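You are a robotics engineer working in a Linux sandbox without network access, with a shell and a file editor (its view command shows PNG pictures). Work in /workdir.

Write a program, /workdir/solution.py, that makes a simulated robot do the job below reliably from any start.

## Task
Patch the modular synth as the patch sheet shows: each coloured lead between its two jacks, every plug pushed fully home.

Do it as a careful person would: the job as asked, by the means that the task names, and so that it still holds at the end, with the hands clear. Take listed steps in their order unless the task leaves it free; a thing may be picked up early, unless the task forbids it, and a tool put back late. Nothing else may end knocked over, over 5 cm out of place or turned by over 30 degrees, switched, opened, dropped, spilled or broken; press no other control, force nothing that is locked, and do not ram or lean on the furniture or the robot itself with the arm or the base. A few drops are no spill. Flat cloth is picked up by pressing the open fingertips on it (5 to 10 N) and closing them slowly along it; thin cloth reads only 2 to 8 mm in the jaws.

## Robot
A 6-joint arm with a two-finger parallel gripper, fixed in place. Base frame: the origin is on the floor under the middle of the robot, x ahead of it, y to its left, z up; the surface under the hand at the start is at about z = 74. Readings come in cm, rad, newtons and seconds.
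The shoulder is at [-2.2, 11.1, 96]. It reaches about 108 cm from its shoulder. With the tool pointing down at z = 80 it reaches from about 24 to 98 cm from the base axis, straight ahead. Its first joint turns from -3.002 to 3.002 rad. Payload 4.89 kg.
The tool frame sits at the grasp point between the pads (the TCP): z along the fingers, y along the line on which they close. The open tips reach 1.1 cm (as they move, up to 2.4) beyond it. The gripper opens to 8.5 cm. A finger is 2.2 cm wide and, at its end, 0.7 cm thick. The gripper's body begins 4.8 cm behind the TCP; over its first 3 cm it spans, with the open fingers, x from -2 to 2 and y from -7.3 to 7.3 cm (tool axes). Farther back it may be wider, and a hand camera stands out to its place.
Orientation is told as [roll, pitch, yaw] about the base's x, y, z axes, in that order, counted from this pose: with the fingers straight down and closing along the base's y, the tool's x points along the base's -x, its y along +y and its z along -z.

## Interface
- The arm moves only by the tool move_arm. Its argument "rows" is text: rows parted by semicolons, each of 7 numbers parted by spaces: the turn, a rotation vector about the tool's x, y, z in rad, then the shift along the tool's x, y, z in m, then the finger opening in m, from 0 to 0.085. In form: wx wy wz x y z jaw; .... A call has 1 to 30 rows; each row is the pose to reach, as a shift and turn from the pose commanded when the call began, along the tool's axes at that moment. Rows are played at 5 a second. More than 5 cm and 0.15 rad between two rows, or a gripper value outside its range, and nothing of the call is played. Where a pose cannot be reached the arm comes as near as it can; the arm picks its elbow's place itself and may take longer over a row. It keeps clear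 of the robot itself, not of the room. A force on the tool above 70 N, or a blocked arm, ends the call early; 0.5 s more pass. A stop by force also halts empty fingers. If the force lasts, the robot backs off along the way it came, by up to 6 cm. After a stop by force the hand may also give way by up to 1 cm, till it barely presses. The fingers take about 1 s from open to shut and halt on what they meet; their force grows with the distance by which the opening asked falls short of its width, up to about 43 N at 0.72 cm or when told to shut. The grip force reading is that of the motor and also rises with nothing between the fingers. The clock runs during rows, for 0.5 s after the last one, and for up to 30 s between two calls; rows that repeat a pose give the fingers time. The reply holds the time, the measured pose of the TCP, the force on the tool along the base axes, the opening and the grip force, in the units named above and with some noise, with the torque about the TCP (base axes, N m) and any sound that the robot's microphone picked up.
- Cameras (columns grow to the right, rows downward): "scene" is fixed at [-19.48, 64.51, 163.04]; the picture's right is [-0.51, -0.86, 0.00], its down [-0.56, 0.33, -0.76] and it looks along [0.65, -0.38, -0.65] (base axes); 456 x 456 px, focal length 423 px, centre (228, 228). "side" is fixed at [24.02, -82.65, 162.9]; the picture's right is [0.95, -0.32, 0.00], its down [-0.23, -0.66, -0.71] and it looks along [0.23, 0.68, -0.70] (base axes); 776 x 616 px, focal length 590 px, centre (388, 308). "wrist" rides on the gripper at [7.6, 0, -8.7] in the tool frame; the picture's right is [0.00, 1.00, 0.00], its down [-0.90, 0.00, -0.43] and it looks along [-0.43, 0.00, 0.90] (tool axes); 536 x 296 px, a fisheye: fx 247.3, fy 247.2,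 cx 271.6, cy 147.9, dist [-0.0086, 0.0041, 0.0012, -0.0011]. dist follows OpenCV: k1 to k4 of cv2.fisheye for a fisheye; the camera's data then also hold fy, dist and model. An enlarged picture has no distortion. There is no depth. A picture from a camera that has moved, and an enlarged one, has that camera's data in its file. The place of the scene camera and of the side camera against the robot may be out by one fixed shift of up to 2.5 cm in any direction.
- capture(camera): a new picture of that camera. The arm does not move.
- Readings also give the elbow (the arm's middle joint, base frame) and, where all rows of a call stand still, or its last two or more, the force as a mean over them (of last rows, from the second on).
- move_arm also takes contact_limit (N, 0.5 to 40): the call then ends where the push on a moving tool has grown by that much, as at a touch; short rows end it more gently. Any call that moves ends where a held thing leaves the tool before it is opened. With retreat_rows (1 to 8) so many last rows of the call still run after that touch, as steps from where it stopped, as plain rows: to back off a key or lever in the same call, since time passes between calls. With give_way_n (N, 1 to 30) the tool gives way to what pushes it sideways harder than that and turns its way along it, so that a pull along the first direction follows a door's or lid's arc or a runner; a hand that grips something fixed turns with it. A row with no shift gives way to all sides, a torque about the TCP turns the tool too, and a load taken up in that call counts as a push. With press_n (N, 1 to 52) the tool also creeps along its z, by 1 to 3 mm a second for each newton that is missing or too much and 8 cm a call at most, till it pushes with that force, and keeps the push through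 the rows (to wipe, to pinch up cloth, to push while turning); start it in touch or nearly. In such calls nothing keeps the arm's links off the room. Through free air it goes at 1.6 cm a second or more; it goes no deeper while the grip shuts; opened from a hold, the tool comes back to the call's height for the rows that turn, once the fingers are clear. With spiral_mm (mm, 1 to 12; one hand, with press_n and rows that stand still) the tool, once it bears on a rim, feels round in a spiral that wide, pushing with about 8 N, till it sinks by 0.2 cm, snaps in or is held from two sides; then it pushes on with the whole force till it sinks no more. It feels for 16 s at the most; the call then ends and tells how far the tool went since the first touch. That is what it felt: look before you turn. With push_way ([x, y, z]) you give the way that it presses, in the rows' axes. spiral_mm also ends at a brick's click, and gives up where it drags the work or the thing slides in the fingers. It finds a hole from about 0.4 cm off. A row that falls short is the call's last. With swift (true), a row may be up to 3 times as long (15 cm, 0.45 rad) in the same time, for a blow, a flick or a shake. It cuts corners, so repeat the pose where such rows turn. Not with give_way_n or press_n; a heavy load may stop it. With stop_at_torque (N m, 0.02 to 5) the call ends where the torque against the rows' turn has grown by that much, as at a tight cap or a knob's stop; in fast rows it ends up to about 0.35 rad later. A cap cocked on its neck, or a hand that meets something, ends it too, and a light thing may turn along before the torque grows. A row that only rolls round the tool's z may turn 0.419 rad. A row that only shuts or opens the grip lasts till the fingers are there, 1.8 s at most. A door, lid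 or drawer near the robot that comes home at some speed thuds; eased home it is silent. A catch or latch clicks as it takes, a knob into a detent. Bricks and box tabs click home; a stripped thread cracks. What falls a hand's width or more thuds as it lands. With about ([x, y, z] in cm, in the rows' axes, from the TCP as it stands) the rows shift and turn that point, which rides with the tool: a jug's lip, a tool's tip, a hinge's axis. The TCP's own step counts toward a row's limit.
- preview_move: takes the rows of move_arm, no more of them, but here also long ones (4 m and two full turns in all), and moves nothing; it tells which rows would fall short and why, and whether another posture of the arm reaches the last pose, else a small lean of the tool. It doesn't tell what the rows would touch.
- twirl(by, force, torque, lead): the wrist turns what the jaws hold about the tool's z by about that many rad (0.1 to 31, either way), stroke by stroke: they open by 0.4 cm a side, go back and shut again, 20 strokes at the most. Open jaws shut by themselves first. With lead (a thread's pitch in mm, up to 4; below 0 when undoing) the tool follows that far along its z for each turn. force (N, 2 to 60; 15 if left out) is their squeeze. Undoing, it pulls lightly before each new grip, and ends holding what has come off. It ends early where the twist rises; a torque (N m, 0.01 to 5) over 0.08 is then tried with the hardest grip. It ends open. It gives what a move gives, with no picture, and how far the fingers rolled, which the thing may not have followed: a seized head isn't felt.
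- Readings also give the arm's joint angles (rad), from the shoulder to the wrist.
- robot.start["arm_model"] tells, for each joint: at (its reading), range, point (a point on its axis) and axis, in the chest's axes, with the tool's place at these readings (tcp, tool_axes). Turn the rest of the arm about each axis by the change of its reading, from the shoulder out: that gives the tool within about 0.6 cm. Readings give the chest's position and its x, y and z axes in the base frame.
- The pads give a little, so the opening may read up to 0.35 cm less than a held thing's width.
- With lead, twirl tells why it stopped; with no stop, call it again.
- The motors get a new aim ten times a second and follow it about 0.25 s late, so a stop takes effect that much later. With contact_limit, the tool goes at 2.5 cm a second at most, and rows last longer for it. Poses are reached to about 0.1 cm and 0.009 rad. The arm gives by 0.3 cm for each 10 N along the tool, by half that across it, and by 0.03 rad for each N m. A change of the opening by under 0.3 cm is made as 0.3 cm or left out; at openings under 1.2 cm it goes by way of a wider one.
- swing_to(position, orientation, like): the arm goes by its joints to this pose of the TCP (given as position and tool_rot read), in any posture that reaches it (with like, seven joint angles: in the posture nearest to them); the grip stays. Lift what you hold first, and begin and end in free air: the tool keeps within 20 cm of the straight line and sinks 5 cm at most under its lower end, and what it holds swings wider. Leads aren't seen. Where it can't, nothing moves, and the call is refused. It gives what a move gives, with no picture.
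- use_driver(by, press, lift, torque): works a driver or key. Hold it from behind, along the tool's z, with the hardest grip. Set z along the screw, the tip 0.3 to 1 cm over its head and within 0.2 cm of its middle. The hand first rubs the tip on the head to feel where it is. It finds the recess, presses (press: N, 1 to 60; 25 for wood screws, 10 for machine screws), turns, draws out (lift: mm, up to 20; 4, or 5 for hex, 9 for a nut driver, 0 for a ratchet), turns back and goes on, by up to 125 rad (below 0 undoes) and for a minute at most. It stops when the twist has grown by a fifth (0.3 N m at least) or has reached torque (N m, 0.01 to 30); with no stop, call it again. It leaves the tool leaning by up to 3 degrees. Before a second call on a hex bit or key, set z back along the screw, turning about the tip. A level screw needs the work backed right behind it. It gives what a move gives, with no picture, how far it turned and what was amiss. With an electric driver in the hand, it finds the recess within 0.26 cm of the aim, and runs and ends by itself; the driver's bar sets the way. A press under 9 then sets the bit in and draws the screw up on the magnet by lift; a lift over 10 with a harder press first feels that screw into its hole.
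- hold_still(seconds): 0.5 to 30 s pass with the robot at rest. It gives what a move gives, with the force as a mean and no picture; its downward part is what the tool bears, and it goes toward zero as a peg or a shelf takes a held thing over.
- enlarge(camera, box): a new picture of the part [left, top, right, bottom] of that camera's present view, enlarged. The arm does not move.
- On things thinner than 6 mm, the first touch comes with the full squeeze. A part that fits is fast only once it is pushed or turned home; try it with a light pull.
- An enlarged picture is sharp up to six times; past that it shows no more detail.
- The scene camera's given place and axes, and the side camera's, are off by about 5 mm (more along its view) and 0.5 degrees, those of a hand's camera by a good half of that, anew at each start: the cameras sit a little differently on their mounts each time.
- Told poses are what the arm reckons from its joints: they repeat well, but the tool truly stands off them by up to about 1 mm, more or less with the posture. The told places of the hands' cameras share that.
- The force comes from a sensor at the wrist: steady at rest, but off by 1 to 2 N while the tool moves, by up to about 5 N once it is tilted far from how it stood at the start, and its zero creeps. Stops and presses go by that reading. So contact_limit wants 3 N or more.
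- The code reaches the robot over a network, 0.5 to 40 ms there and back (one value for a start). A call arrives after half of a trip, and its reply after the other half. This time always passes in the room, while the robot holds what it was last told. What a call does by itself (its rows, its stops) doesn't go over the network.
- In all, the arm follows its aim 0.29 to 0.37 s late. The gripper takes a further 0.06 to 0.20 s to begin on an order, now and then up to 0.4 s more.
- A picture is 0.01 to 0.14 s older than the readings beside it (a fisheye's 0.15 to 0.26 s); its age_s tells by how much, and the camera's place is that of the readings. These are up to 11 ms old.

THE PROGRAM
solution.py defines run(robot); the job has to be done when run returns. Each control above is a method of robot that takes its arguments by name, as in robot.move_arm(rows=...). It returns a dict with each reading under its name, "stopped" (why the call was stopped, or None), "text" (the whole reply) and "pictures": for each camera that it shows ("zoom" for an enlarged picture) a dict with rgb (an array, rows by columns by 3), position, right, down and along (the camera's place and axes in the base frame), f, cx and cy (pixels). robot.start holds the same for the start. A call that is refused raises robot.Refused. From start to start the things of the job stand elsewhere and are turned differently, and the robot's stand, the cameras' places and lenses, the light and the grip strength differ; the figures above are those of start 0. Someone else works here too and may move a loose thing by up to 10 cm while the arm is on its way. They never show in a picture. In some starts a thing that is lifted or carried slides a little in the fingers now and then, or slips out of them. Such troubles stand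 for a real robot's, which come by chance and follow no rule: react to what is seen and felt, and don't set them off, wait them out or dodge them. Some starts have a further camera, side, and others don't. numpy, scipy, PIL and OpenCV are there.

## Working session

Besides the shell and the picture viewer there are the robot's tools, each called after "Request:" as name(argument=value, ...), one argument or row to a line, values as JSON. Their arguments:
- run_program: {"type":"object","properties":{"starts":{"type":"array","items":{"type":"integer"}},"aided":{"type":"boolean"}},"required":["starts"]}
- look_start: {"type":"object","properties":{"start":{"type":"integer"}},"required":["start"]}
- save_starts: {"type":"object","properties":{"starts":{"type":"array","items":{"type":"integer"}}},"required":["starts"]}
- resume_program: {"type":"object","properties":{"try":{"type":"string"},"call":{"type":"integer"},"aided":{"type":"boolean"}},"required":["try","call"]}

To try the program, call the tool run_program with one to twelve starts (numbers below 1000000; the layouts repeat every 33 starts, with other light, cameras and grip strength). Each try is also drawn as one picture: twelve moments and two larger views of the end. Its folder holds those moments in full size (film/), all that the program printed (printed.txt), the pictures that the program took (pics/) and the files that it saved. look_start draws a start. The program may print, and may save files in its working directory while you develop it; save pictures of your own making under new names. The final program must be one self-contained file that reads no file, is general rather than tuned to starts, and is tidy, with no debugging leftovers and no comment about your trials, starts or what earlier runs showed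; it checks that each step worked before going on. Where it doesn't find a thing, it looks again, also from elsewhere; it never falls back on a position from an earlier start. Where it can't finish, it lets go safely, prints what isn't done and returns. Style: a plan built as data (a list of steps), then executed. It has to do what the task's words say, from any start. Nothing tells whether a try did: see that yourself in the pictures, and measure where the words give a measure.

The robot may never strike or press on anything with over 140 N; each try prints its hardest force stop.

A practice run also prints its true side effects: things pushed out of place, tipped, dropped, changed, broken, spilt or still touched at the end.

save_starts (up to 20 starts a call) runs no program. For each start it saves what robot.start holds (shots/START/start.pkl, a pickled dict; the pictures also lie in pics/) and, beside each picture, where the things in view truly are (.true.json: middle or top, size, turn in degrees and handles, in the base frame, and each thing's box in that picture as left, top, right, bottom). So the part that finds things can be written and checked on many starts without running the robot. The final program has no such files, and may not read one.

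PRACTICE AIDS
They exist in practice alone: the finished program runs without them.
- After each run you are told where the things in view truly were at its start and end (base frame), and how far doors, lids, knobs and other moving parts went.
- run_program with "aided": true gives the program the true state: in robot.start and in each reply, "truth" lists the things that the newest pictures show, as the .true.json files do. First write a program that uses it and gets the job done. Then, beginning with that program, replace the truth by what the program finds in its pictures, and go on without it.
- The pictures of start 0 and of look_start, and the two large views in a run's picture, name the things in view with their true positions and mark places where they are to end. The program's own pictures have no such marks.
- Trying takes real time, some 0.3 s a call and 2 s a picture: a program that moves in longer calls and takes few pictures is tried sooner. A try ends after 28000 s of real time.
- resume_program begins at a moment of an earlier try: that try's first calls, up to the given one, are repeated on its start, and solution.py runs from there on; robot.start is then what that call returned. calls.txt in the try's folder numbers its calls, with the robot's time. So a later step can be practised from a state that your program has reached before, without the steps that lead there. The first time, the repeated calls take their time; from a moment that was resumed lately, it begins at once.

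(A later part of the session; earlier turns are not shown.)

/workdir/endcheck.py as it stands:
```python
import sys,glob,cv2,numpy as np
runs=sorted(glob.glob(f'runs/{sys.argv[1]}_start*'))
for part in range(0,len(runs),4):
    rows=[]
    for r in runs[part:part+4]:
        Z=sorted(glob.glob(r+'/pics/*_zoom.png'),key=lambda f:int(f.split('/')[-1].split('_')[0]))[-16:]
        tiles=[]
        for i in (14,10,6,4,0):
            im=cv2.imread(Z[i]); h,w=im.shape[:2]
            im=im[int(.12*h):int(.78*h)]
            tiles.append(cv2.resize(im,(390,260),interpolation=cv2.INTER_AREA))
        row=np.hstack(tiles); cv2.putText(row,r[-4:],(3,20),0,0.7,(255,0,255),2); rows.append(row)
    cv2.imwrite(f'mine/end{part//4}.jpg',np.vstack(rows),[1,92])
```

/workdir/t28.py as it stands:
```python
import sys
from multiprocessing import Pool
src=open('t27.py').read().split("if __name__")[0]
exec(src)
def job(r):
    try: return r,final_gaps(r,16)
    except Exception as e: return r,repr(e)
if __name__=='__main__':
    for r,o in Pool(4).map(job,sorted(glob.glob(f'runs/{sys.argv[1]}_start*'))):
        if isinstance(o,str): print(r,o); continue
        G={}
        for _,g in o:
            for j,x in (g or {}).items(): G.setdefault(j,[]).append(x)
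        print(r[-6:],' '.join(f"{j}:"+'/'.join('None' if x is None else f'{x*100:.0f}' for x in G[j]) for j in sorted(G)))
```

```bash
cd /workdir && python3 endcheck.py 051 && python3 t28.py 051 && cat runs/051_*/printed.txt | sort | uniq -c
```

```text
495000 0:3 1:4 2:3/3 3:2 5:1 7:-1 8:-0/-0 9:0 10:1/-0 11:-1 12:0/-1 13:-2/-2 14:-2/-1 15:-2
495003 0:-3 1:-2 2:-3/-1 3:-2 5:-1 7:2 8:2/-1 9:-1 10:-0/-2 11:-2 12:-1/0 13:0/-2 14:0/-1 15:-2
495006 0:-1 1:-1 2:-0/-1 3:-1 5:2 7:3 8:3/2 9:2 10:1/2 11:3 12:2/2 13:3/1 14:2/0 15:-2
495008 0:1 1:1 2:2/0 3:-1 5:2 7:0 8:0/2 9:2 10:2/0 11:1 12:1/4 13:4/1 14:4/2 15:0
495009 0:-4 1:-2 2:-2/2 3:1 5:-0 7:2 8:1/2 9:2 10:2/0 11:0 12:-0/2 13:3/0 14:1/-0 15:-2
495011 0:1 1:0 2:2/0 3:-1 5:-1 7:4 8:4/1 9:2 10:1/1 11:2 12:0/0 13:2/1 14:-0/-1 15:-2
495017 0:-2 1:-0 2:1/-1 3:-3 5:1 7:2 8:2/1 9:2 10:1/-1 11:-1 12:-0/0 13:1/2 14:0/2 15:1
495019 0:-1 1:-0 2:-0/-2 3:-3 5:2 7:1 8:0/1 9:0 10:-0/0 11:1 12:-1/-2 13:-2/0 14:-2/-0 15:-1
495023 0:2 1:2 2:2/1 3:2 5:3 7:1 8:1/1 9:1 10:1/0 11:1 12:0/1 13:1/1 14:2/1 15:-0
495025 0:-1 1:-0 2:1/1 3:1 5:-1 7:1 8:2/-0 9:-1 10:-1/-3 11:-2 12:-2/2 13:3/-2 14:2/-1 15:-2
495028 0:0 1:-1 2:0/1 3:2 5:-0 7:-0 8:-1/-0 9:-1 10:-1/1 11:1 12:0/-1 13:-0/-2 14:-0/-2 15:-2
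495031 0:1 1:0 2:0/4 3:4 5:1 7:1 8:1/0 9:-0 10:-0/-0 11:0 12:-1/2 13:2/1 14:1/1 15:0
     12 All plugs are home.
```

View /workdir/runs/051_start495025/film.png

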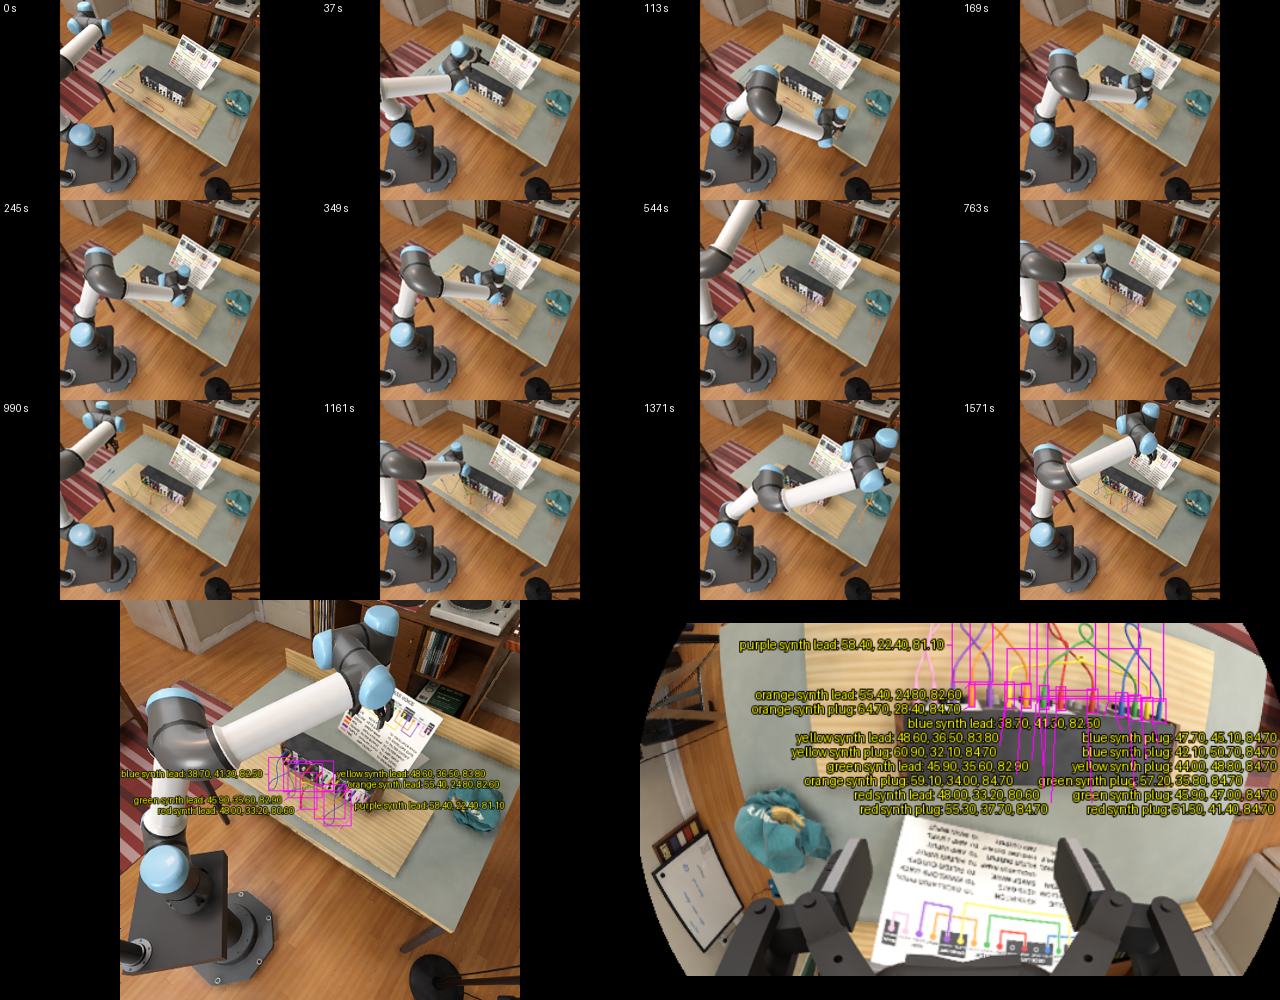

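View /workdir/mine/end0.jpg

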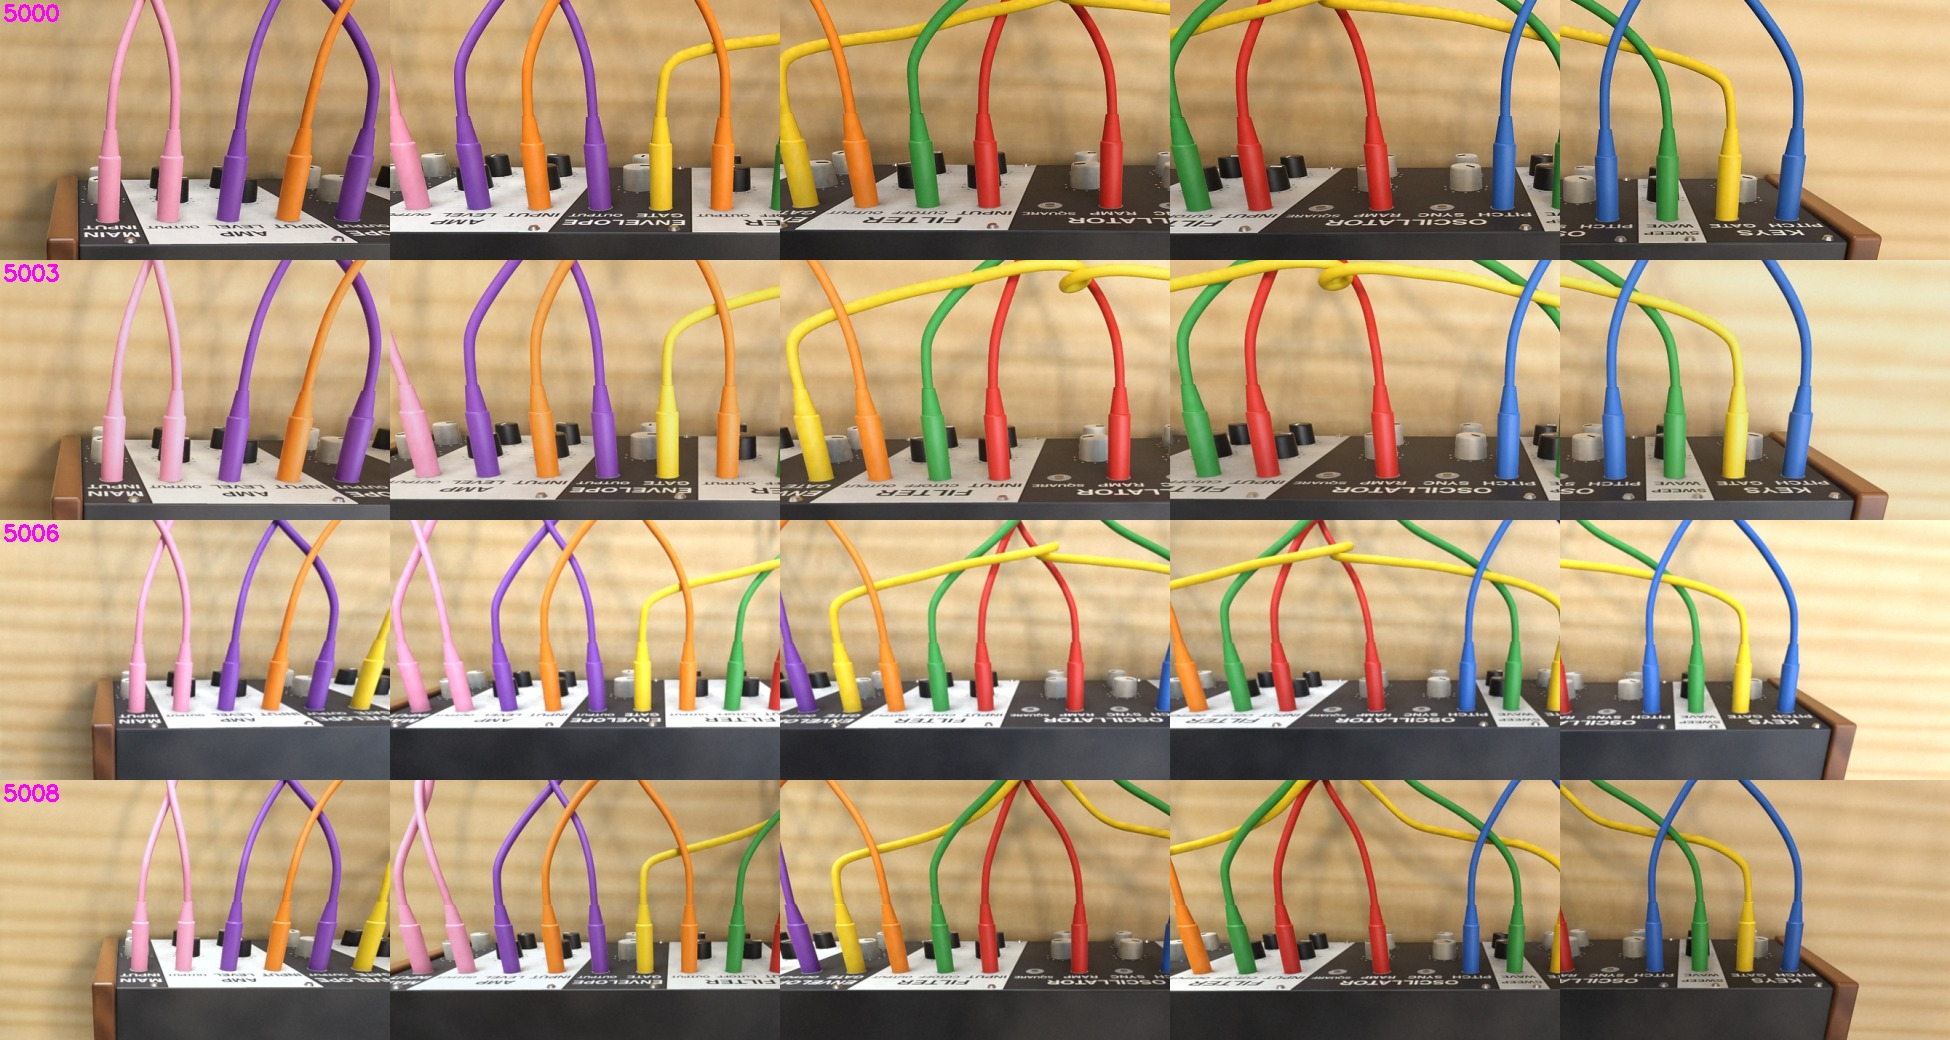

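View /workdir/mine/end1.jpg

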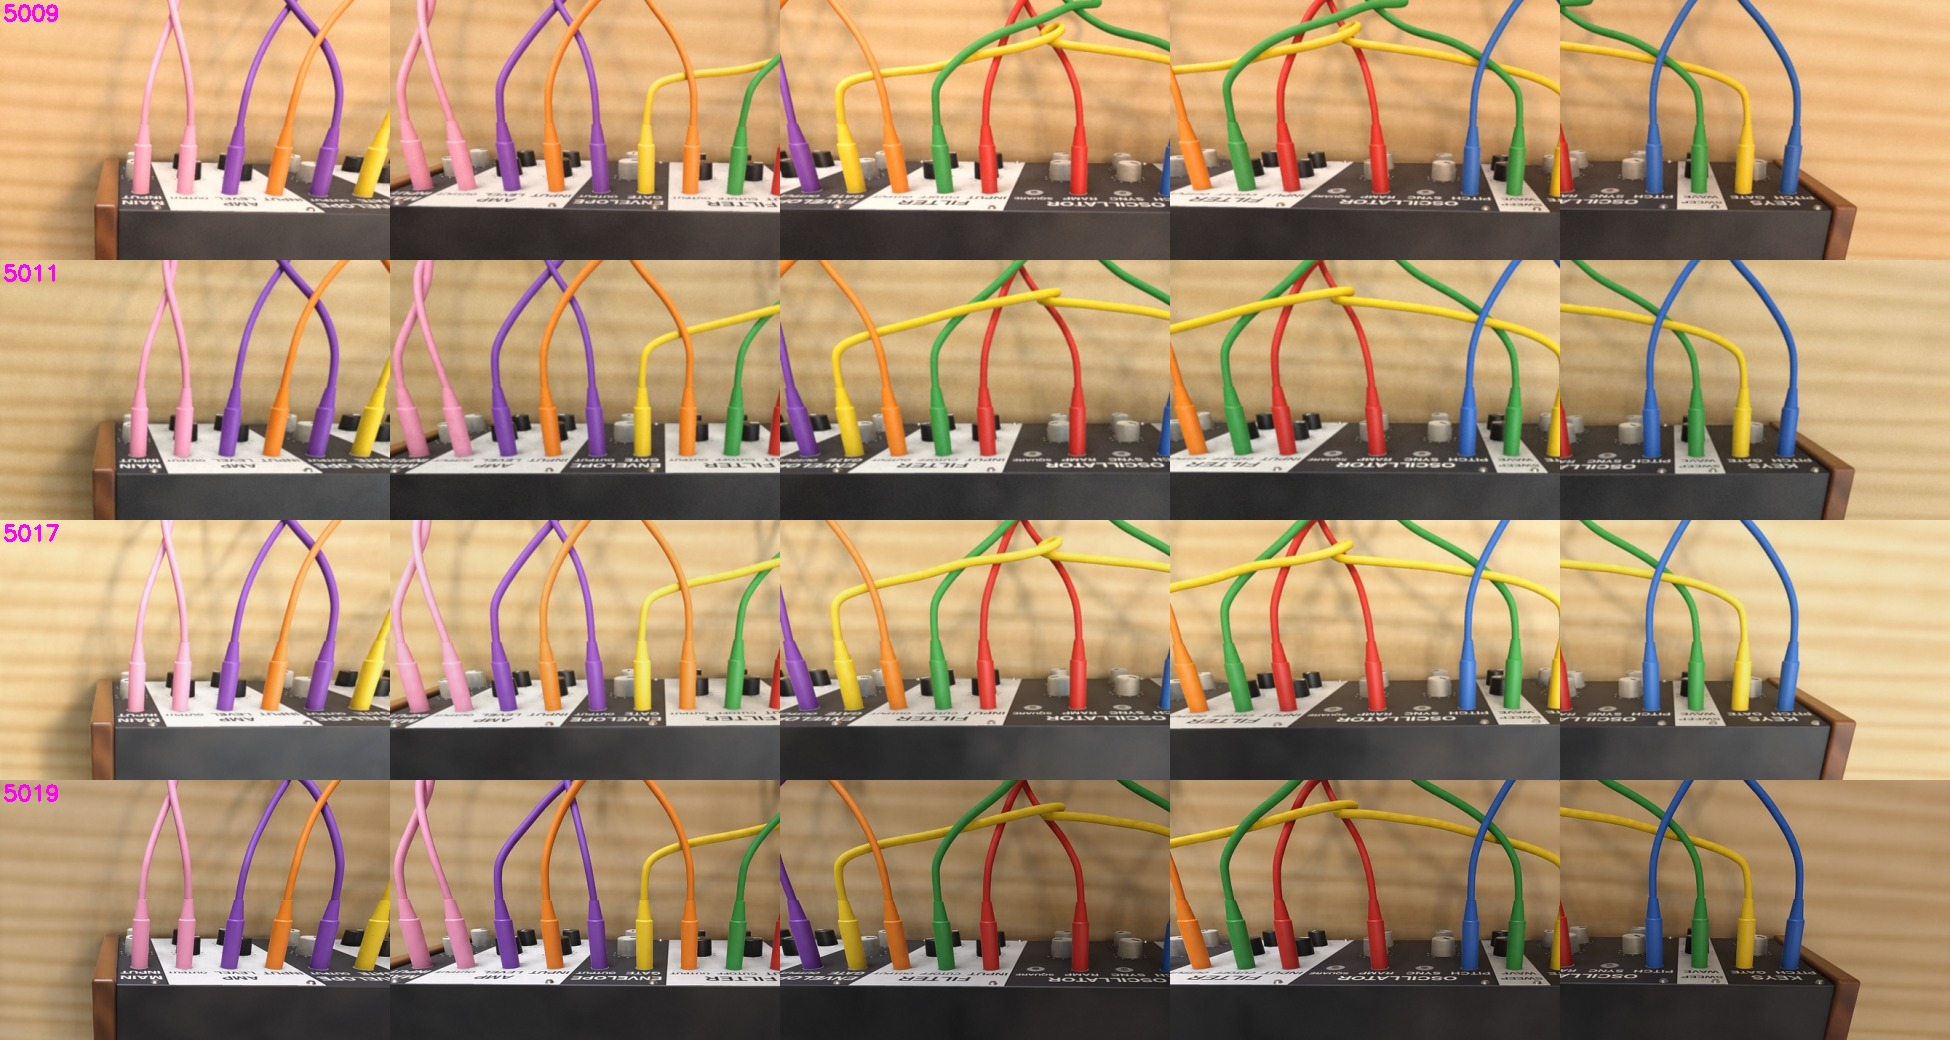

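View /workdir/mine/end2.jpg

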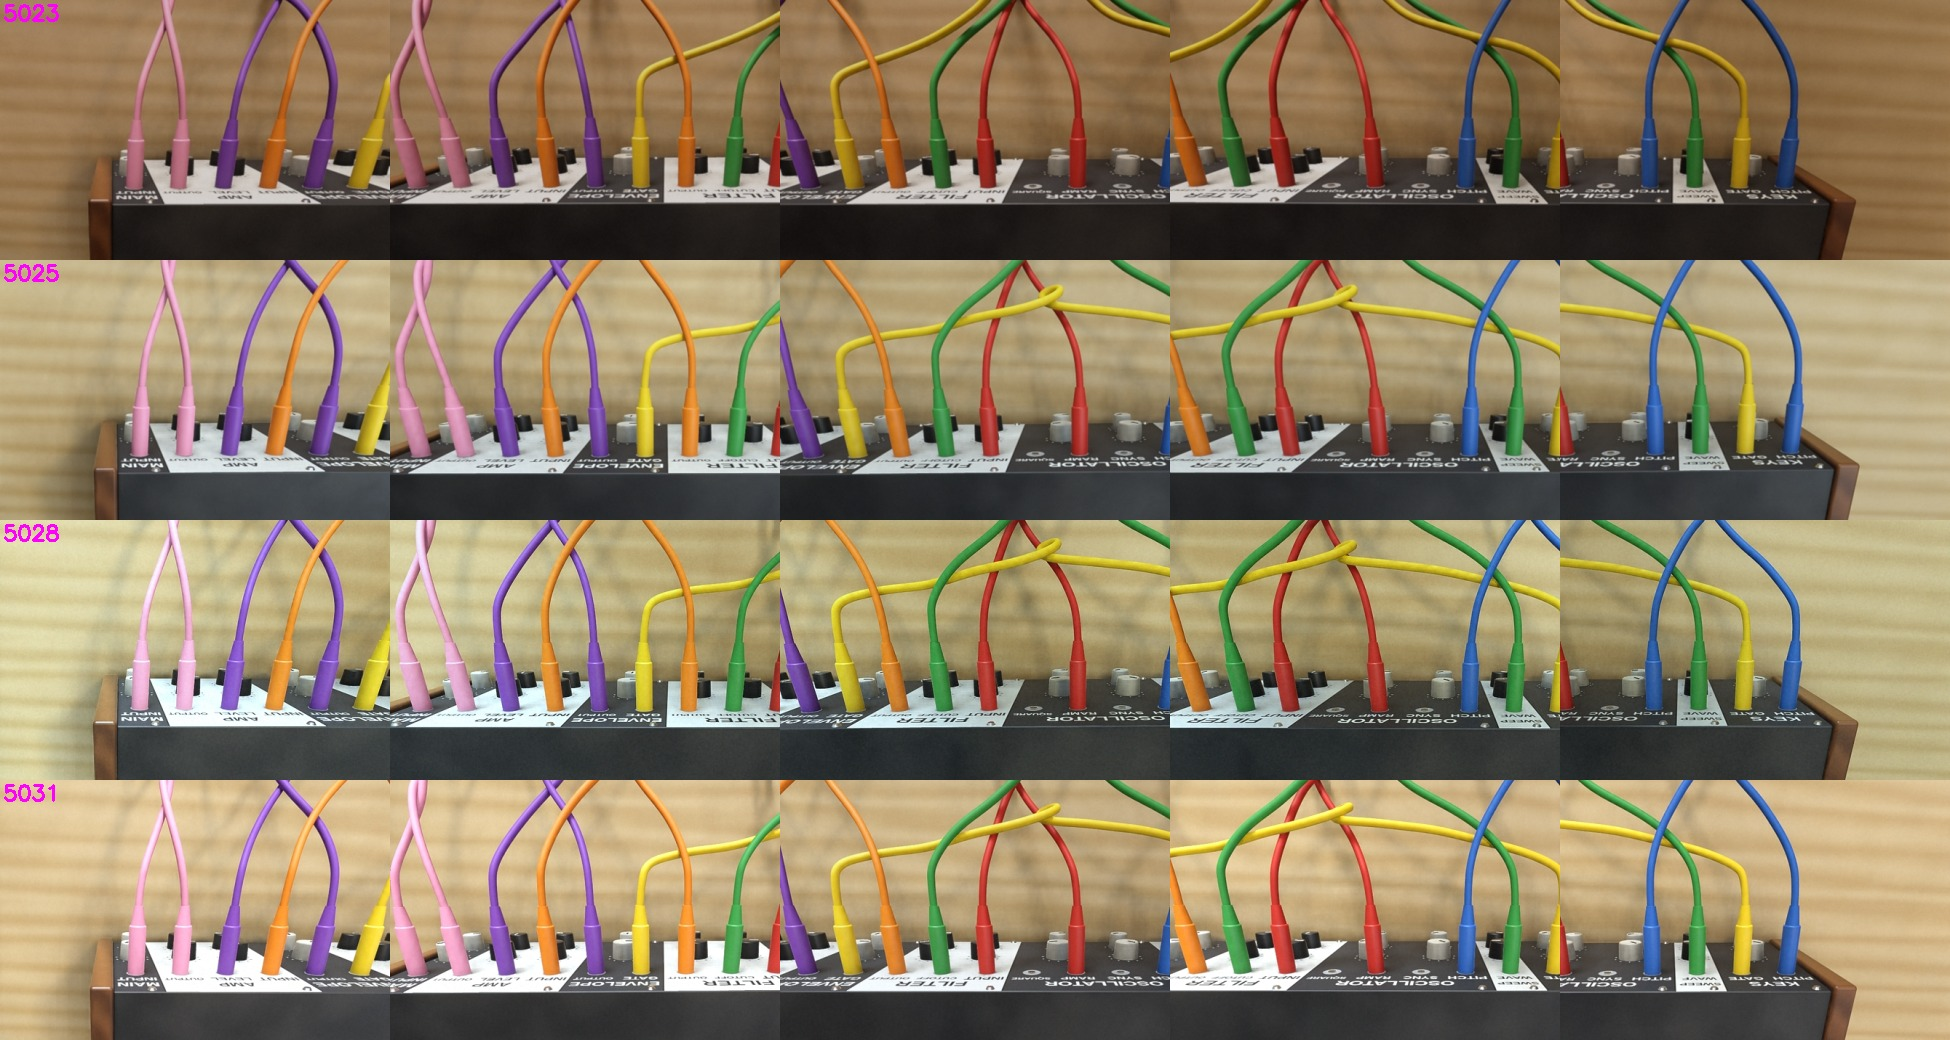

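Request:
run_program(
  starts=[495001,495002,495004,495007,495010,495018,495021,495024,495026,495032],
)

```text
start 495001: the program ran to its end; ended at 1466 s after 677 calls; force stops 0; side effects: none; picture: runs/052_start495001/film.png
truly, at the start (base frame, cm): blue synth lead middle [18.2, 83.2, 74.2]; blue synth plug middle [18.5, 93.7, 74.5], turned 12.0 degrees; blue synth plug middle [22.6, 92.8, 74.5], turned 60.0 degrees; yellow synth lead middle [80.8, 20.1, 75.1]; yellow synth plug middle [86.8, 28.7, 75.4], turned 7.0 degrees; yellow synth plug middle [89.7, 25.7, 75.4], turned -32.0 degrees; green synth lead middle [26.4, 77.4, 75.1]; green synth plug middle [32.4, 86.0, 75.4], turned 125.0 degrees; green synth plug middle [35.3, 82.9, 75.4], turned -17.0 degrees; red synth lead middle [45.3, 36.8, 75.1]; red synth plug middle [36.7, 42.8, 75.4], turned -155.0 degrees; red synth plug middle [39.7, 45.7, 75.4], turned -149.0 degrees; orange synth lead middle [88.2, -7.0, 74.2]; orange synth plug middle [88.4, 3.5, 74.5], turned 53.0 degrees; orange synth plug middle [92.5, 2.6, 74.5], turned 19.0 degrees; purple synth lead middle [23.6, 59.6, 75.1]
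truly, at the end (base frame, cm): blue synth lead middle [35.4, 52.5, 81.4]; blue synth plug middle [38.3, 61.5, 84.7], turned 131.0 degrees; blue synth plug middle [43.7, 55.7, 84.7], turned 133.0 degrees; yellow synth lead middle [44.3, 47.0, 83.8]; yellow synth plug middle [40.1, 59.5, 84.7], turned 132.0 degrees; yellow synth plug middle [56.5, 42.3, 84.7], turned 133.0 degrees; green synth lead middle [41.6, 46.2, 82.9]; green synth plug middle [52.8, 46.1, 84.7], turned -47.0 degrees; green synth plug middle [41.9, 57.6, 84.7], turned -46.0 degrees; red synth lead middle [43.6, 43.8, 80.5]; red synth plug middle [47.4, 51.9, 84.7], turned 126.0 degrees; red synth plug middle [51.0, 48.1, 84.7], turned 134.0 degrees; orange synth lead middle [50.7, 35.2, 82.6]; orange synth plug middle [60.2, 38.5, 84.7], turned 128.0 degrees; orange synth plug middle [54.7, 44.2, 84.7], turned 133.0 degrees; purple synth lead middle [53.7, 32.7, 81.2]
All plugs are home.

start 495002: the program ran to its end; ended at 1539 s after 701 calls; force stops 0; side effects: none; picture: runs/052_start495002/film.png
truly, at the start (base frame, cm): blue synth lead middle [44.7, 66.9, 74.2]; blue synth plug middle [55.2, 67.8, 74.5], turned 37.0 degrees; blue synth plug middle [54.7, 63.6, 74.5], turned -6.0 degrees; yellow synth lead middle [58.1, -32.5, 75.1]; yellow synth plug middle [68.3, -30.4, 75.4], turned -44.0 degrees; yellow synth plug middle [68.3, -34.6, 75.4], turned -77.0 degrees; green synth lead middle [58.0, 46.5, 75.1]; green synth plug middle [68.4, 48.6, 75.4], turned 81.0 degrees; green synth plug middle [68.4, 44.4, 75.4], turned -58.0 degrees; red synth lead middle [43.8, 4.0, 75.1]; red synth plug middle [41.7, 14.3, 75.4], turned 162.0 degrees; red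 synth plug middle [45.9, 14.3, 75.4], turned 167.0 degrees; orange synth lead middle [56.0, -54.2, 74.2]; orange synth plug middle [66.1, -51.6, 74.5], turned -46.0 degrees; orange synth plug middle [66.3, -55.8, 74.5], turned -76.0 degrees; purple synth lead middle [43.8, 35.5, 75.1]
truly, at the end (base frame, cm): blue synth lead middle [46.8, 22.7, 82.6]; blue synth plug middle [55.9, 18.9, 84.7], turned -90.0 degrees; blue synth plug middle [55.9, 26.8, 84.7], turned 88.0 degrees; yellow synth lead middle [50.3, 12.1, 83.7]; yellow synth plug middle [55.9, 24.1, 84.7], turned 89.0 degrees; yellow synth plug middle [55.9, 0.4, 84.7], turned 117.0 degrees; green synth lead middle [47.8, 13.4, 82.9]; green synth plug middle [55.9, 5.6, 84.7], turned -91.0 degrees; green synth plug middle [55.9, 21.5, 84.7], turned -86.0 degrees; red synth lead middle [47.7, 10.2, 80.5]; red synth plug middle [55.9, 13.5, 84.7], turned 85.0 degrees; red synth plug middle [55.9, 8.3, 84.7], turned 90.0 degrees; orange synth lead middle [46.8, -0.8, 82.5]; orange synth plug middle [55.9, -5.0, 84.7], turned 87.0 degrees; orange synth plug middle [55.9, 3.0, 84.7], turned 89.0 degrees; purple synth lead middle [47.3, -4.8, 81.1]
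All plugs are home.

start 495004: the program ran to its end; ended at 1557 s after 693 calls; force stops 0; side effects: none; picture: runs/052_start495004/film.png
truly, at the start (base frame, cm): blue synth lead middle [-1.7, 81.9, 74.2]; blue synth plug middle [6.3, 88.7, 74.5], turned 73.0 degrees; blue synth plug middle [8.3, 85.1, 74.5], turned 29.0 degrees; yellow synth lead middle [82.2, 22.0, 75.1]; yellow synth plug middle [87.7, 30.9, 75.4], turned 2.0 degrees; yellow synth plug middle [90.7, 28.0, 75.4], turned -31.0 degrees; green synth lead middle [24.7, 76.3, 75.1]; green synth plug middle [30.3, 85.2, 75.4], turned 128.0 degrees; green synth plug middle [33.3, 82.3, 75.4], turned -12.0 degrees; red synth lead middle [45.8, 36.7, 75.1]; red synth plug middle [36.9, 42.3, 75.4], turned -152.0 degrees; red synth plug middle [39.8, 45.3, 75.4], turned -146.0 degrees; orange synth lead middle [95.6, -3.0, 74.2]; orange synth plug middle [96.2, 7.4, 74.5], turned 165.0 degrees; orange synth plug middle [100.3, 6.4, 74.5], turned 165.0 degrees; purple synth lead middle [22.9, 58.4, 75.1]
truly, at the end (base frame, cm): blue synth lead middle [34.3, 51.7, 82.7]; blue synth plug middle [43.3, 55.8, 84.7], turned -44.0 degrees; blue synth plug middle [37.6, 61.2, 84.7], turned -37.0 degrees; yellow synth lead middle [44.4, 47.1, 83.9]; yellow synth plug middle [39.5, 59.4, 84.7], turned 136.0 degrees; yellow synth plug middle [56.8, 43.1, 84.7], turned 136.0 degrees; green synth lead middle [41.9, 46.3, 82.3]; green synth plug middle [52.9, 46.7, 84.7], turned -43.0 degrees; green synth plug middle [41.4, 57.6, 84.7], turned -36.0 degrees; red synth lead middle [43.9, 43.9, 80.6]; red synth plug middle [47.2, 52.1, 84.7], turned 132.0 degrees; red synth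 plug middle [51.0, 48.5, 84.7], turned 136.0 degrees; orange synth lead middle [51.4, 35.7, 82.4]; orange synth plug middle [60.7, 39.4, 84.7], turned 134.0 degrees; orange synth plug middle [54.9, 44.9, 84.7], turned 136.0 degrees; purple synth lead middle [54.8, 33.2, 81.0]
All plugs are home.

start 495007: the program ran to its end; ended at 1643 s after 739 calls; force stops 0; side effects: none; picture: runs/052_start495007/film.png
truly, at the start (base frame, cm): blue synth lead middle [6.1, 80.2, 74.2]; blue synth plug middle [13.0, 88.1, 74.5], turned 81.0 degrees; blue synth plug middle [15.6, 84.8, 74.5], turned 38.0 degrees; yellow synth lead middle [78.2, 18.1, 75.1]; yellow synth plug middle [84.0, 26.8, 75.4], turned 1.0 degrees; yellow synth plug middle [86.9, 23.9, 75.4], turned -32.0 degrees; green synth lead middle [22.2, 73.9, 75.1]; green synth plug middle [28.1, 82.7, 75.4], turned 126.0 degrees; green synth plug middle [31.1, 79.7, 75.4], turned -13.0 degrees; red synth lead middle [42.3, 33.8, 75.1]; red synth plug middle [33.5, 39.6, 75.4], turned -153.0 degrees; red synth plug middle [36.4, 42.6, 75.4], turned -148.0 degrees; orange synth lead middle [89.5, 6.1, 74.2]; orange synth plug middle [98.8, 11.0, 74.5], turned -33.0 degrees; orange synth plug middle [100.0, 6.9, 74.5], turned -62.0 degrees; purple synth lead middle [20.0, 56.1, 75.1]
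truly, at the end (base frame, cm): blue synth lead middle [31.0, 49.0, 82.7]; blue synth plug middle [40.2, 52.8, 84.7], turned -46.0 degrees; blue synth plug middle [34.6, 58.4, 84.7], turned 130.0 degrees; yellow synth lead middle [40.9, 43.9, 83.9]; yellow synth plug middle [36.5, 56.5, 84.7], turned 135.0 degrees; yellow synth plug middle [53.3, 39.7, 84.7], turned -48.0 degrees; green synth lead middle [38.4, 43.3, 82.3]; green synth plug middle [49.5, 43.4, 84.7], turned -44.0 degrees; green synth plug middle [38.3, 54.6, 84.7], turned -28.0 degrees; red synth lead middle [40.4, 40.9, 80.6]; red synth plug middle [43.9, 49.0, 84.7], turned 34.0 degrees; red synth plug middle [47.7, 45.3, 84.7], turned 135.0 degrees; orange synth lead middle [47.7, 32.4, 82.6]; orange synth plug middle [57.0, 35.9, 84.7], turned 133.0 degrees; orange synth plug middle [51.4, 41.5, 84.7], turned 135.0 degrees; purple synth lead middle [50.8, 29.9, 81.1]
All plugs are home.

start 495010: the program ran to its end; ended at 1478 s after 684 calls; force stops 0; side effects: none; picture: runs/052_start495010/film.png
truly, at the start (base frame, cm): blue synth lead middle [20.7, 81.2, 74.2]; blue synth plug middle [21.7, 91.7, 74.5], turned 117.0 degrees; blue synth plug middle [25.7, 90.5, 74.5], turned 73.0 degrees; yellow synth lead middle [82.2, 7.3, 75.1]; yellow synth plug middle [88.2, 15.9, 75.4], turned -1.0 degrees; yellow synth plug middle [91.1, 12.9, 75.4], turned -34.0 degrees; green synth lead middle [27.7, 64.5, 75.1]; green synth plug middle [33.8, 73.1, 75.4], turned 125.0 degrees; green synth plug middle [36.6, 70.1, 75.4], turned -15.0 degrees; red synth lead middle [46.7, 23.9, 75.1]; red synth plug middle [38.1, 30.0, 75.4], turned -155.0 degrees; red synth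 plug middle [41.1, 32.9, 75.4], turned -149.0 degrees; orange synth lead middle [82.7, -7.2, 74.2]; orange synth plug middle [89.3, 1.0, 74.5], turned -9.0 degrees; orange synth plug middle [91.9, -2.2, 74.5], turned -38.0 degrees; purple synth lead middle [25.0, 46.8, 75.1]
truly, at the end (base frame, cm): blue synth lead middle [36.3, 39.8, 81.6]; blue synth plug middle [39.6, 48.6, 84.7], turned 132.0 degrees; blue synth plug middle [45.0, 42.9, 84.7], turned 134.0 degrees; yellow synth lead middle [45.6, 34.2, 83.9]; yellow synth plug middle [41.4, 46.7, 84.7], turned 133.0 degrees; yellow synth plug middle [57.8, 29.5, 84.7], turned 133.0 degrees; green synth lead middle [43.0, 33.5, 82.3]; green synth plug middle [54.2, 33.3, 84.7], turned -46.0 degrees; green synth plug middle [43.2, 44.8, 84.7], turned 80.0 degrees; red synth lead middle [45.2, 30.8, 80.6]; red synth plug middle [48.7, 39.0, 84.7], turned 20.0 degrees; red synth plug middle [52.3, 35.2, 84.7], turned 134.0 degrees; orange synth lead middle [52.0, 22.2, 82.8]; orange synth plug middle [61.5, 25.6, 84.7], turned 133.0 degrees; orange synth plug middle [56.0, 31.4, 84.7], turned 134.0 degrees; purple synth lead middle [55.1, 20.5, 80.6]
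All plugs are home.

start 495018: the program ran to its end; ended at 1493 s after 688 calls; force stops 0; side effects: none; picture: runs/052_start495018/film.png
truly, at the start (base frame, cm): blue synth lead middle [18.7, 83.7, 74.2]; blue synth plug middle [19.5, 94.1, 74.5], turned 118.0 degrees; blue synth plug middle [23.6, 93.0, 74.5], turned 74.0 degrees; yellow synth lead middle [78.2, 11.0, 75.1]; yellow synth plug middle [84.0, 19.8, 75.4], turned 1.0 degrees; yellow synth plug middle [86.9, 16.8, 75.4], turned -32.0 degrees; green synth lead middle [22.3, 66.9, 75.1]; green synth plug middle [28.1, 75.6, 75.4], turned 126.0 degrees; green synth plug middle [31.1, 72.7, 75.4], turned -13.0 degrees; red synth lead middle [42.3, 26.7, 75.1]; red synth plug middle [33.5, 32.6, 75.4], turned -153.0 degrees; red synth plug middle [36.5, 35.5, 75.4], turned -148.0 degrees; orange synth lead middle [81.4, -8.4, 74.2]; orange synth plug middle [90.3, -2.9, 74.5], turned -28.0 degrees; orange synth plug middle [91.7, -6.8, 74.5], turned -58.0 degrees; purple synth lead middle [20.0, 49.1, 75.1]
truly, at the end (base frame, cm): blue synth lead middle [31.2, 42.0, 82.2]; blue synth plug middle [40.2, 45.7, 84.7], turned -45.0 degrees; blue synth plug middle [34.6, 51.2, 84.7], turned 129.0 degrees; yellow synth lead middle [41.1, 36.9, 83.7]; yellow synth plug middle [36.5, 49.3, 84.7], turned 134.0 degrees; yellow synth plug middle [53.4, 32.7, 84.7], turned -47.0 degrees; green synth lead middle [38.5, 36.1, 82.8]; green synth plug middle [49.7, 36.4, 84.7], turned -45.0 degrees; green synth plug middle [38.4, 47.5, 84.7], turned 134.0 degrees; red synth lead middle [40.7, 33.7, 80.5]; red synth plug middle [44.0, 41.9, 84.7], turned 131.0 degrees; red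 synth plug middle [47.8, 38.2, 84.7], turned 136.0 degrees; orange synth lead middle [47.9, 25.3, 82.7]; orange synth plug middle [57.2, 28.9, 84.7], turned 133.0 degrees; orange synth plug middle [51.6, 34.5, 84.7], turned 135.0 degrees; purple synth lead middle [51.0, 23.7, 80.6]
All plugs are home.

start 495021: the program ran to its end; ended at 1662 s after 752 calls; force stops 0; side effects: none; picture: runs/052_start495021/film.png
truly, at the start (base frame, cm): blue synth lead middle [22.4, 80.7, 74.2]; blue synth plug middle [22.5, 91.2, 74.5], turned 122.0 degrees; blue synth plug middle [26.6, 90.3, 74.5], turned 78.0 degrees; yellow synth lead middle [85.3, 11.0, 75.1]; yellow synth plug middle [91.0, 19.8, 75.4], turned 1.0 degrees; yellow synth plug middle [94.0, 16.8, 75.4], turned -32.0 degrees; green synth lead middle [29.3, 66.9, 75.1]; green synth plug middle [35.2, 75.6, 75.4], turned 126.0 degrees; green synth plug middle [38.1, 72.7, 75.4], turned -13.0 degrees; red synth lead middle [49.3, 26.7, 75.1]; red synth plug middle [40.6, 32.6, 75.4], turned -153.0 degrees; red synth plug middle [43.5, 35.5, 75.4], turned -148.0 degrees; orange synth lead middle [83.5, -10.2, 74.2]; orange synth plug middle [88.3, -0.8, 74.5], turned 3.0 degrees; orange synth plug middle [91.5, -3.5, 74.5], turned -27.0 degrees; purple synth lead middle [27.0, 49.1, 75.1]
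truly, at the end (base frame, cm): blue synth lead middle [38.3, 41.9, 82.2]; blue synth plug middle [47.2, 45.6, 84.7], turned -44.0 degrees; blue synth plug middle [41.6, 51.2, 84.7], turned -41.0 degrees; yellow synth lead middle [48.1, 37.0, 83.8]; yellow synth plug middle [43.5, 49.3, 84.7], turned 134.0 degrees; yellow synth plug middle [60.4, 32.6, 84.7], turned 135.0 degrees; green synth lead middle [45.5, 36.1, 82.8]; green synth plug middle [56.6, 36.3, 84.7], turned -46.0 degrees; green synth plug middle [45.4, 47.5, 84.7], turned 136.0 degrees; red synth lead middle [47.4, 33.7, 80.6]; red synth plug middle [51.0, 41.9, 84.7], turned 132.0 degrees; red synth plug middle [54.7, 38.2, 84.7], turned 136.0 degrees; orange synth lead middle [54.8, 25.2, 82.6]; orange synth plug middle [64.2, 28.9, 84.7], turned 128.0 degrees; orange synth plug middle [58.5, 34.4, 84.7], turned 136.0 degrees; purple synth lead middle [57.9, 22.9, 81.2]
All plugs are home.

start 495024: the program ran to its end; ended at 1444 s after 676 calls; force stops 0; side effects: none; picture: runs/052_start495024/film.png
truly, at the start (base frame, cm): blue synth lead middle [14.9, 91.5, 74.2]; blue synth plug middle [23.1, 98.1, 74.5], turned 71.0 degrees; blue synth plug middle [25.0, 94.4, 74.5], turned 28.0 degrees; yellow synth lead middle [85.1, 17.8, 75.1]; yellow synth plug middle [90.9, 26.5, 75.4], turned 8.0 degrees; yellow synth plug middle [93.8, 23.5, 75.4], turned -30.0 degrees; green synth lead middle [29.4, 73.9, 75.1]; green synth plug middle [35.3, 82.6, 75.4], turned 126.0 degrees; green synth plug middle [38.2, 79.6, 75.4], turned -12.0 degrees; red synth lead middle [49.2, 33.7, 75.1]; red synth plug middle [40.5, 39.5, 75.4], turned -154.0 degrees; red synth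 plug middle [43.5, 42.5, 75.4], turned -149.0 degrees; orange synth lead middle [89.7, 6.7, 74.2]; orange synth plug middle [99.0, 11.5, 74.5], turned -33.0 degrees; orange synth plug middle [100.2, 7.5, 74.5], turned -62.0 degrees; purple synth lead middle [27.0, 56.1, 75.1]
truly, at the end (base frame, cm): blue synth lead middle [38.2, 48.9, 82.1]; blue synth plug middle [47.1, 52.5, 84.7], turned -46.0 degrees; blue synth plug middle [41.5, 58.1, 84.7], turned -36.0 degrees; yellow synth lead middle [47.9, 43.7, 83.9]; yellow synth plug middle [43.4, 56.2, 84.7], turned 134.0 degrees; yellow synth plug middle [60.2, 39.4, 84.7], turned 135.0 degrees; green synth lead middle [45.4, 43.0, 82.3]; green synth plug middle [56.5, 43.1, 84.7], turned -44.0 degrees; green synth plug middle [45.3, 54.3, 84.7], turned -37.0 degrees; red synth lead middle [47.5, 40.5, 80.6]; red synth plug middle [50.9, 48.7, 84.7], turned 77.0 degrees; red synth plug middle [54.6, 45.0, 84.7], turned 135.0 degrees; orange synth lead middle [54.7, 32.1, 82.6]; orange synth plug middle [64.0, 35.6, 84.7], turned -35.0 degrees; orange synth plug middle [58.4, 41.2, 84.7], turned 134.0 degrees; purple synth lead middle [57.7, 29.6, 81.2]
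All plugs are home.

start 495026: the program ran to its end; ended at 1445 s after 679 calls; force stops 0; side effects: none; picture: runs/052_start495026/film.png
truly, at the start (base frame, cm): blue synth lead middle [2.0, 87.2, 74.2]; blue synth plug middle [10.6, 93.2, 74.5], turned 67.0 degrees; blue synth plug middle [12.2, 89.3, 74.5], turned 23.0 degrees; yellow synth lead middle [81.7, 28.7, 75.1]; yellow synth plug middle [90.5, 34.5, 75.4], turned -29.0 degrees; green synth lead middle [25.8, 84.5, 75.1]; green synth plug middle [31.6, 93.3, 75.4], turned 126.0 degrees; green synth plug middle [34.6, 90.3, 75.4], turned -13.0 degrees; red synth lead middle [45.8, 44.4, 75.1]; red synth plug middle [37.0, 50.2, 75.4], turned -154.0 degrees; red synth plug middle [40.0, 53.2, 75.4], turned -149.0 degrees; orange synth lead middle [85.9, 22.2, 74.2]; orange synth plug middle [94.5, 28.3, 74.5], turned -34.0 degrees; orange synth plug middle [96.0, 24.4, 74.5], turned -58.0 degrees; purple synth lead middle [23.5, 66.7, 75.1]; purple synth plug middle [14.7, 72.5, 75.4], turned 100.0 degrees
truly, at the end (base frame, cm): blue synth lead middle [34.5, 59.5, 82.7]; blue synth plug middle [43.6, 63.4, 84.7], turned -46.0 degrees; blue synth plug middle [38.0, 69.0, 84.7], turned -41.0 degrees; yellow synth lead middle [44.3, 54.5, 83.9]; yellow synth plug middle [39.9, 67.1, 84.7], turned 132.0 degrees; yellow synth plug middle [56.7, 50.3, 84.7], turned -47.0 degrees; green synth lead middle [42.0, 53.9, 82.3]; green synth plug middle [53.0, 54.0, 84.7], turned -44.0 degrees; green synth plug middle [41.8, 65.2, 84.7], turned -38.0 degrees; red synth lead middle [44.1, 51.3, 80.6]; red synth plug middle [47.4, 59.6, 84.7], turned 126.0 degrees; red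 synth plug middle [51.1, 55.9, 84.7], turned 135.0 degrees; orange synth lead middle [51.2, 43.0, 82.7]; orange synth plug middle [60.5, 46.5, 84.7], turned -43.0 degrees; orange synth plug middle [54.9, 52.1, 84.7], turned 135.0 degrees; purple synth lead middle [54.2, 40.5, 81.2]
All plugs are home.

start 495032: the program ran to its end; ended at 1492 s after 686 calls; force stops 0; side effects: none; picture: runs/052_start495032/film.png
truly, at the start (base frame, cm): blue synth lead middle [10.6, 87.4, 74.2]; blue synth plug middle [16.7, 95.8, 74.5], turned 86.0 degrees; blue synth plug middle [19.6, 92.7, 74.5], turned 43.0 degrees; yellow synth lead middle [85.3, 18.1, 75.1]; yellow synth plug middle [91.0, 26.8, 75.4], turned 1.0 degrees; yellow synth plug middle [94.0, 23.9, 75.4], turned -32.0 degrees; green synth lead middle [29.3, 73.9, 75.1]; green synth plug middle [35.2, 82.7, 75.4], turned 126.0 degrees; green synth plug middle [38.1, 79.7, 75.4], turned -13.0 degrees; red synth lead middle [49.3, 33.8, 75.1]; red synth plug middle [40.5, 39.6, 75.4], turned -153.0 degrees; red synth plug middle [43.5, 42.6, 75.4], turned -148.0 degrees; orange synth lead middle [85.5, -0.4, 74.2]; orange synth plug middle [90.9, 8.6, 74.5], turned -1.0 degrees; orange synth plug middle [94.0, 5.8, 74.5], turned -30.0 degrees; purple synth lead middle [27.0, 56.1, 75.1]
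truly, at the end (base frame, cm): blue synth lead middle [38.2, 49.0, 82.4]; blue synth plug middle [47.2, 52.7, 84.7], turned -44.0 degrees; blue synth plug middle [41.6, 58.3, 84.7], turned 125.0 degrees; yellow synth lead middle [48.2, 44.0, 83.9]; yellow synth plug middle [43.5, 56.4, 84.7], turned 130.0 degrees; yellow synth plug middle [60.4, 39.7, 84.7], turned -46.0 degrees; green synth lead middle [45.4, 43.2, 82.8]; green synth plug middle [56.6, 43.4, 84.7], turned -46.0 degrees; green synth plug middle [45.4, 54.6, 84.7], turned -44.0 degrees; red synth lead middle [47.8, 40.7, 80.5]; red synth plug middle [51.0, 49.0, 84.7], turned -21.0 degrees; red synth plug middle [54.7, 45.3, 84.7], turned 136.0 degrees; orange synth lead middle [54.9, 32.2, 82.8]; orange synth plug middle [64.2, 35.9, 84.7], turned -36.0 degrees; orange synth plug middle [58.5, 41.5, 84.7], turned 136.0 degrees; purple synth lead middle [57.8, 30.6, 80.7]
All plugs are home.
```

```bash
cd /workdir && python3 endcheck.py 052 && python3 t28.py 052 && cat runs/052_*/printed.txt | sort | uniq -c; cmp solution.py runs/052_start495032/solution.py && cmp solution.py runs/051_start495000/solution.py && echo same; grep -nE "open\(|pickle|truth|imwrite|imread|np\.(load|save)" solution.py; grep -n "#" solution.py
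```

```text
495001 0:-1 1:0 2:1/0 3:-0 5:0 7:2 8:2/-0 9:-1 10:-1/-1 11:1 12:-1/-1 13:-1/1 14:-1/-0 15:-1
495002 0:-1 1:0 2:-1/-0 3:-1 5:1 7:-2 8:-2/1 9:2 10:2/-0 11:0 12:0/-2 13:-1/-1 14:0/0 15:-0
495004 0:-2 1:-1 2:-0/-2 3:-3 5:-1 7:0 8:0/1 9:1 10:0/-0 11:-0 12:0/1 13:2/1 14:1/1 15:-0
495007 0:-0 1:1 2:2/2 3:1 5:3 7:2 8:2/-1 9:-1 10:-1/0 11:-0 12:0/3 13:4/1 14:4/2 15:-1
495010 0:-1 1:-2 2:-1/-1 3:-2 5:1 7:1 8:2/1 9:1 10:0/1 11:2 12:1/1 13:2/0 14:1/-1 15:-2
495018 0:1 1:2 2:1/2 3:0 5:2 7:4 8:3/0 9:0 10:1/2 11:1 12:1/-0 13:-0/2 14:0/2 15:2
495021 0:0 1:-4 2:-3/-3 3:-3 5:-0 7:1 8:1/1 9:2 10:1/2 11:2 12:-0/2 13:3/2 14:2/2 15:0
495024 0:2 1:-0 2:1/-1 3:-1 5:0 7:1 8:1/2 9:2 10:2/2 11:3 12:2/0 13:1/1 14:0/0 15:-0
495026 0:-3 1:-1 2:-2/-0 3:-1 5:2 7:1 8:0/0 9:0 10:0/-3 11:-3 12:-3/1 13:2/0 14:1/-0 15:-2
495032 0:-3 1:-2 2:-3/-0 3:-2 5:1 7:-0 8:-1/0 9:1 10:1/1 11:2 12:1/0 13:0/1 14:0/2 15:1
     10 All plugs are home.
same
328:# Colours as red, green and blue against the strongest of the three.
339:# A plug along its axis, counted from the barrel's front face: pin, barrel, then a tapering sleeve.
791:# Corners of the nearly shut gripper and of its camera, in the tool's axes.
842:    # Looking
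1021:    # Taking hold
1192:    # Carrying and plugging
```

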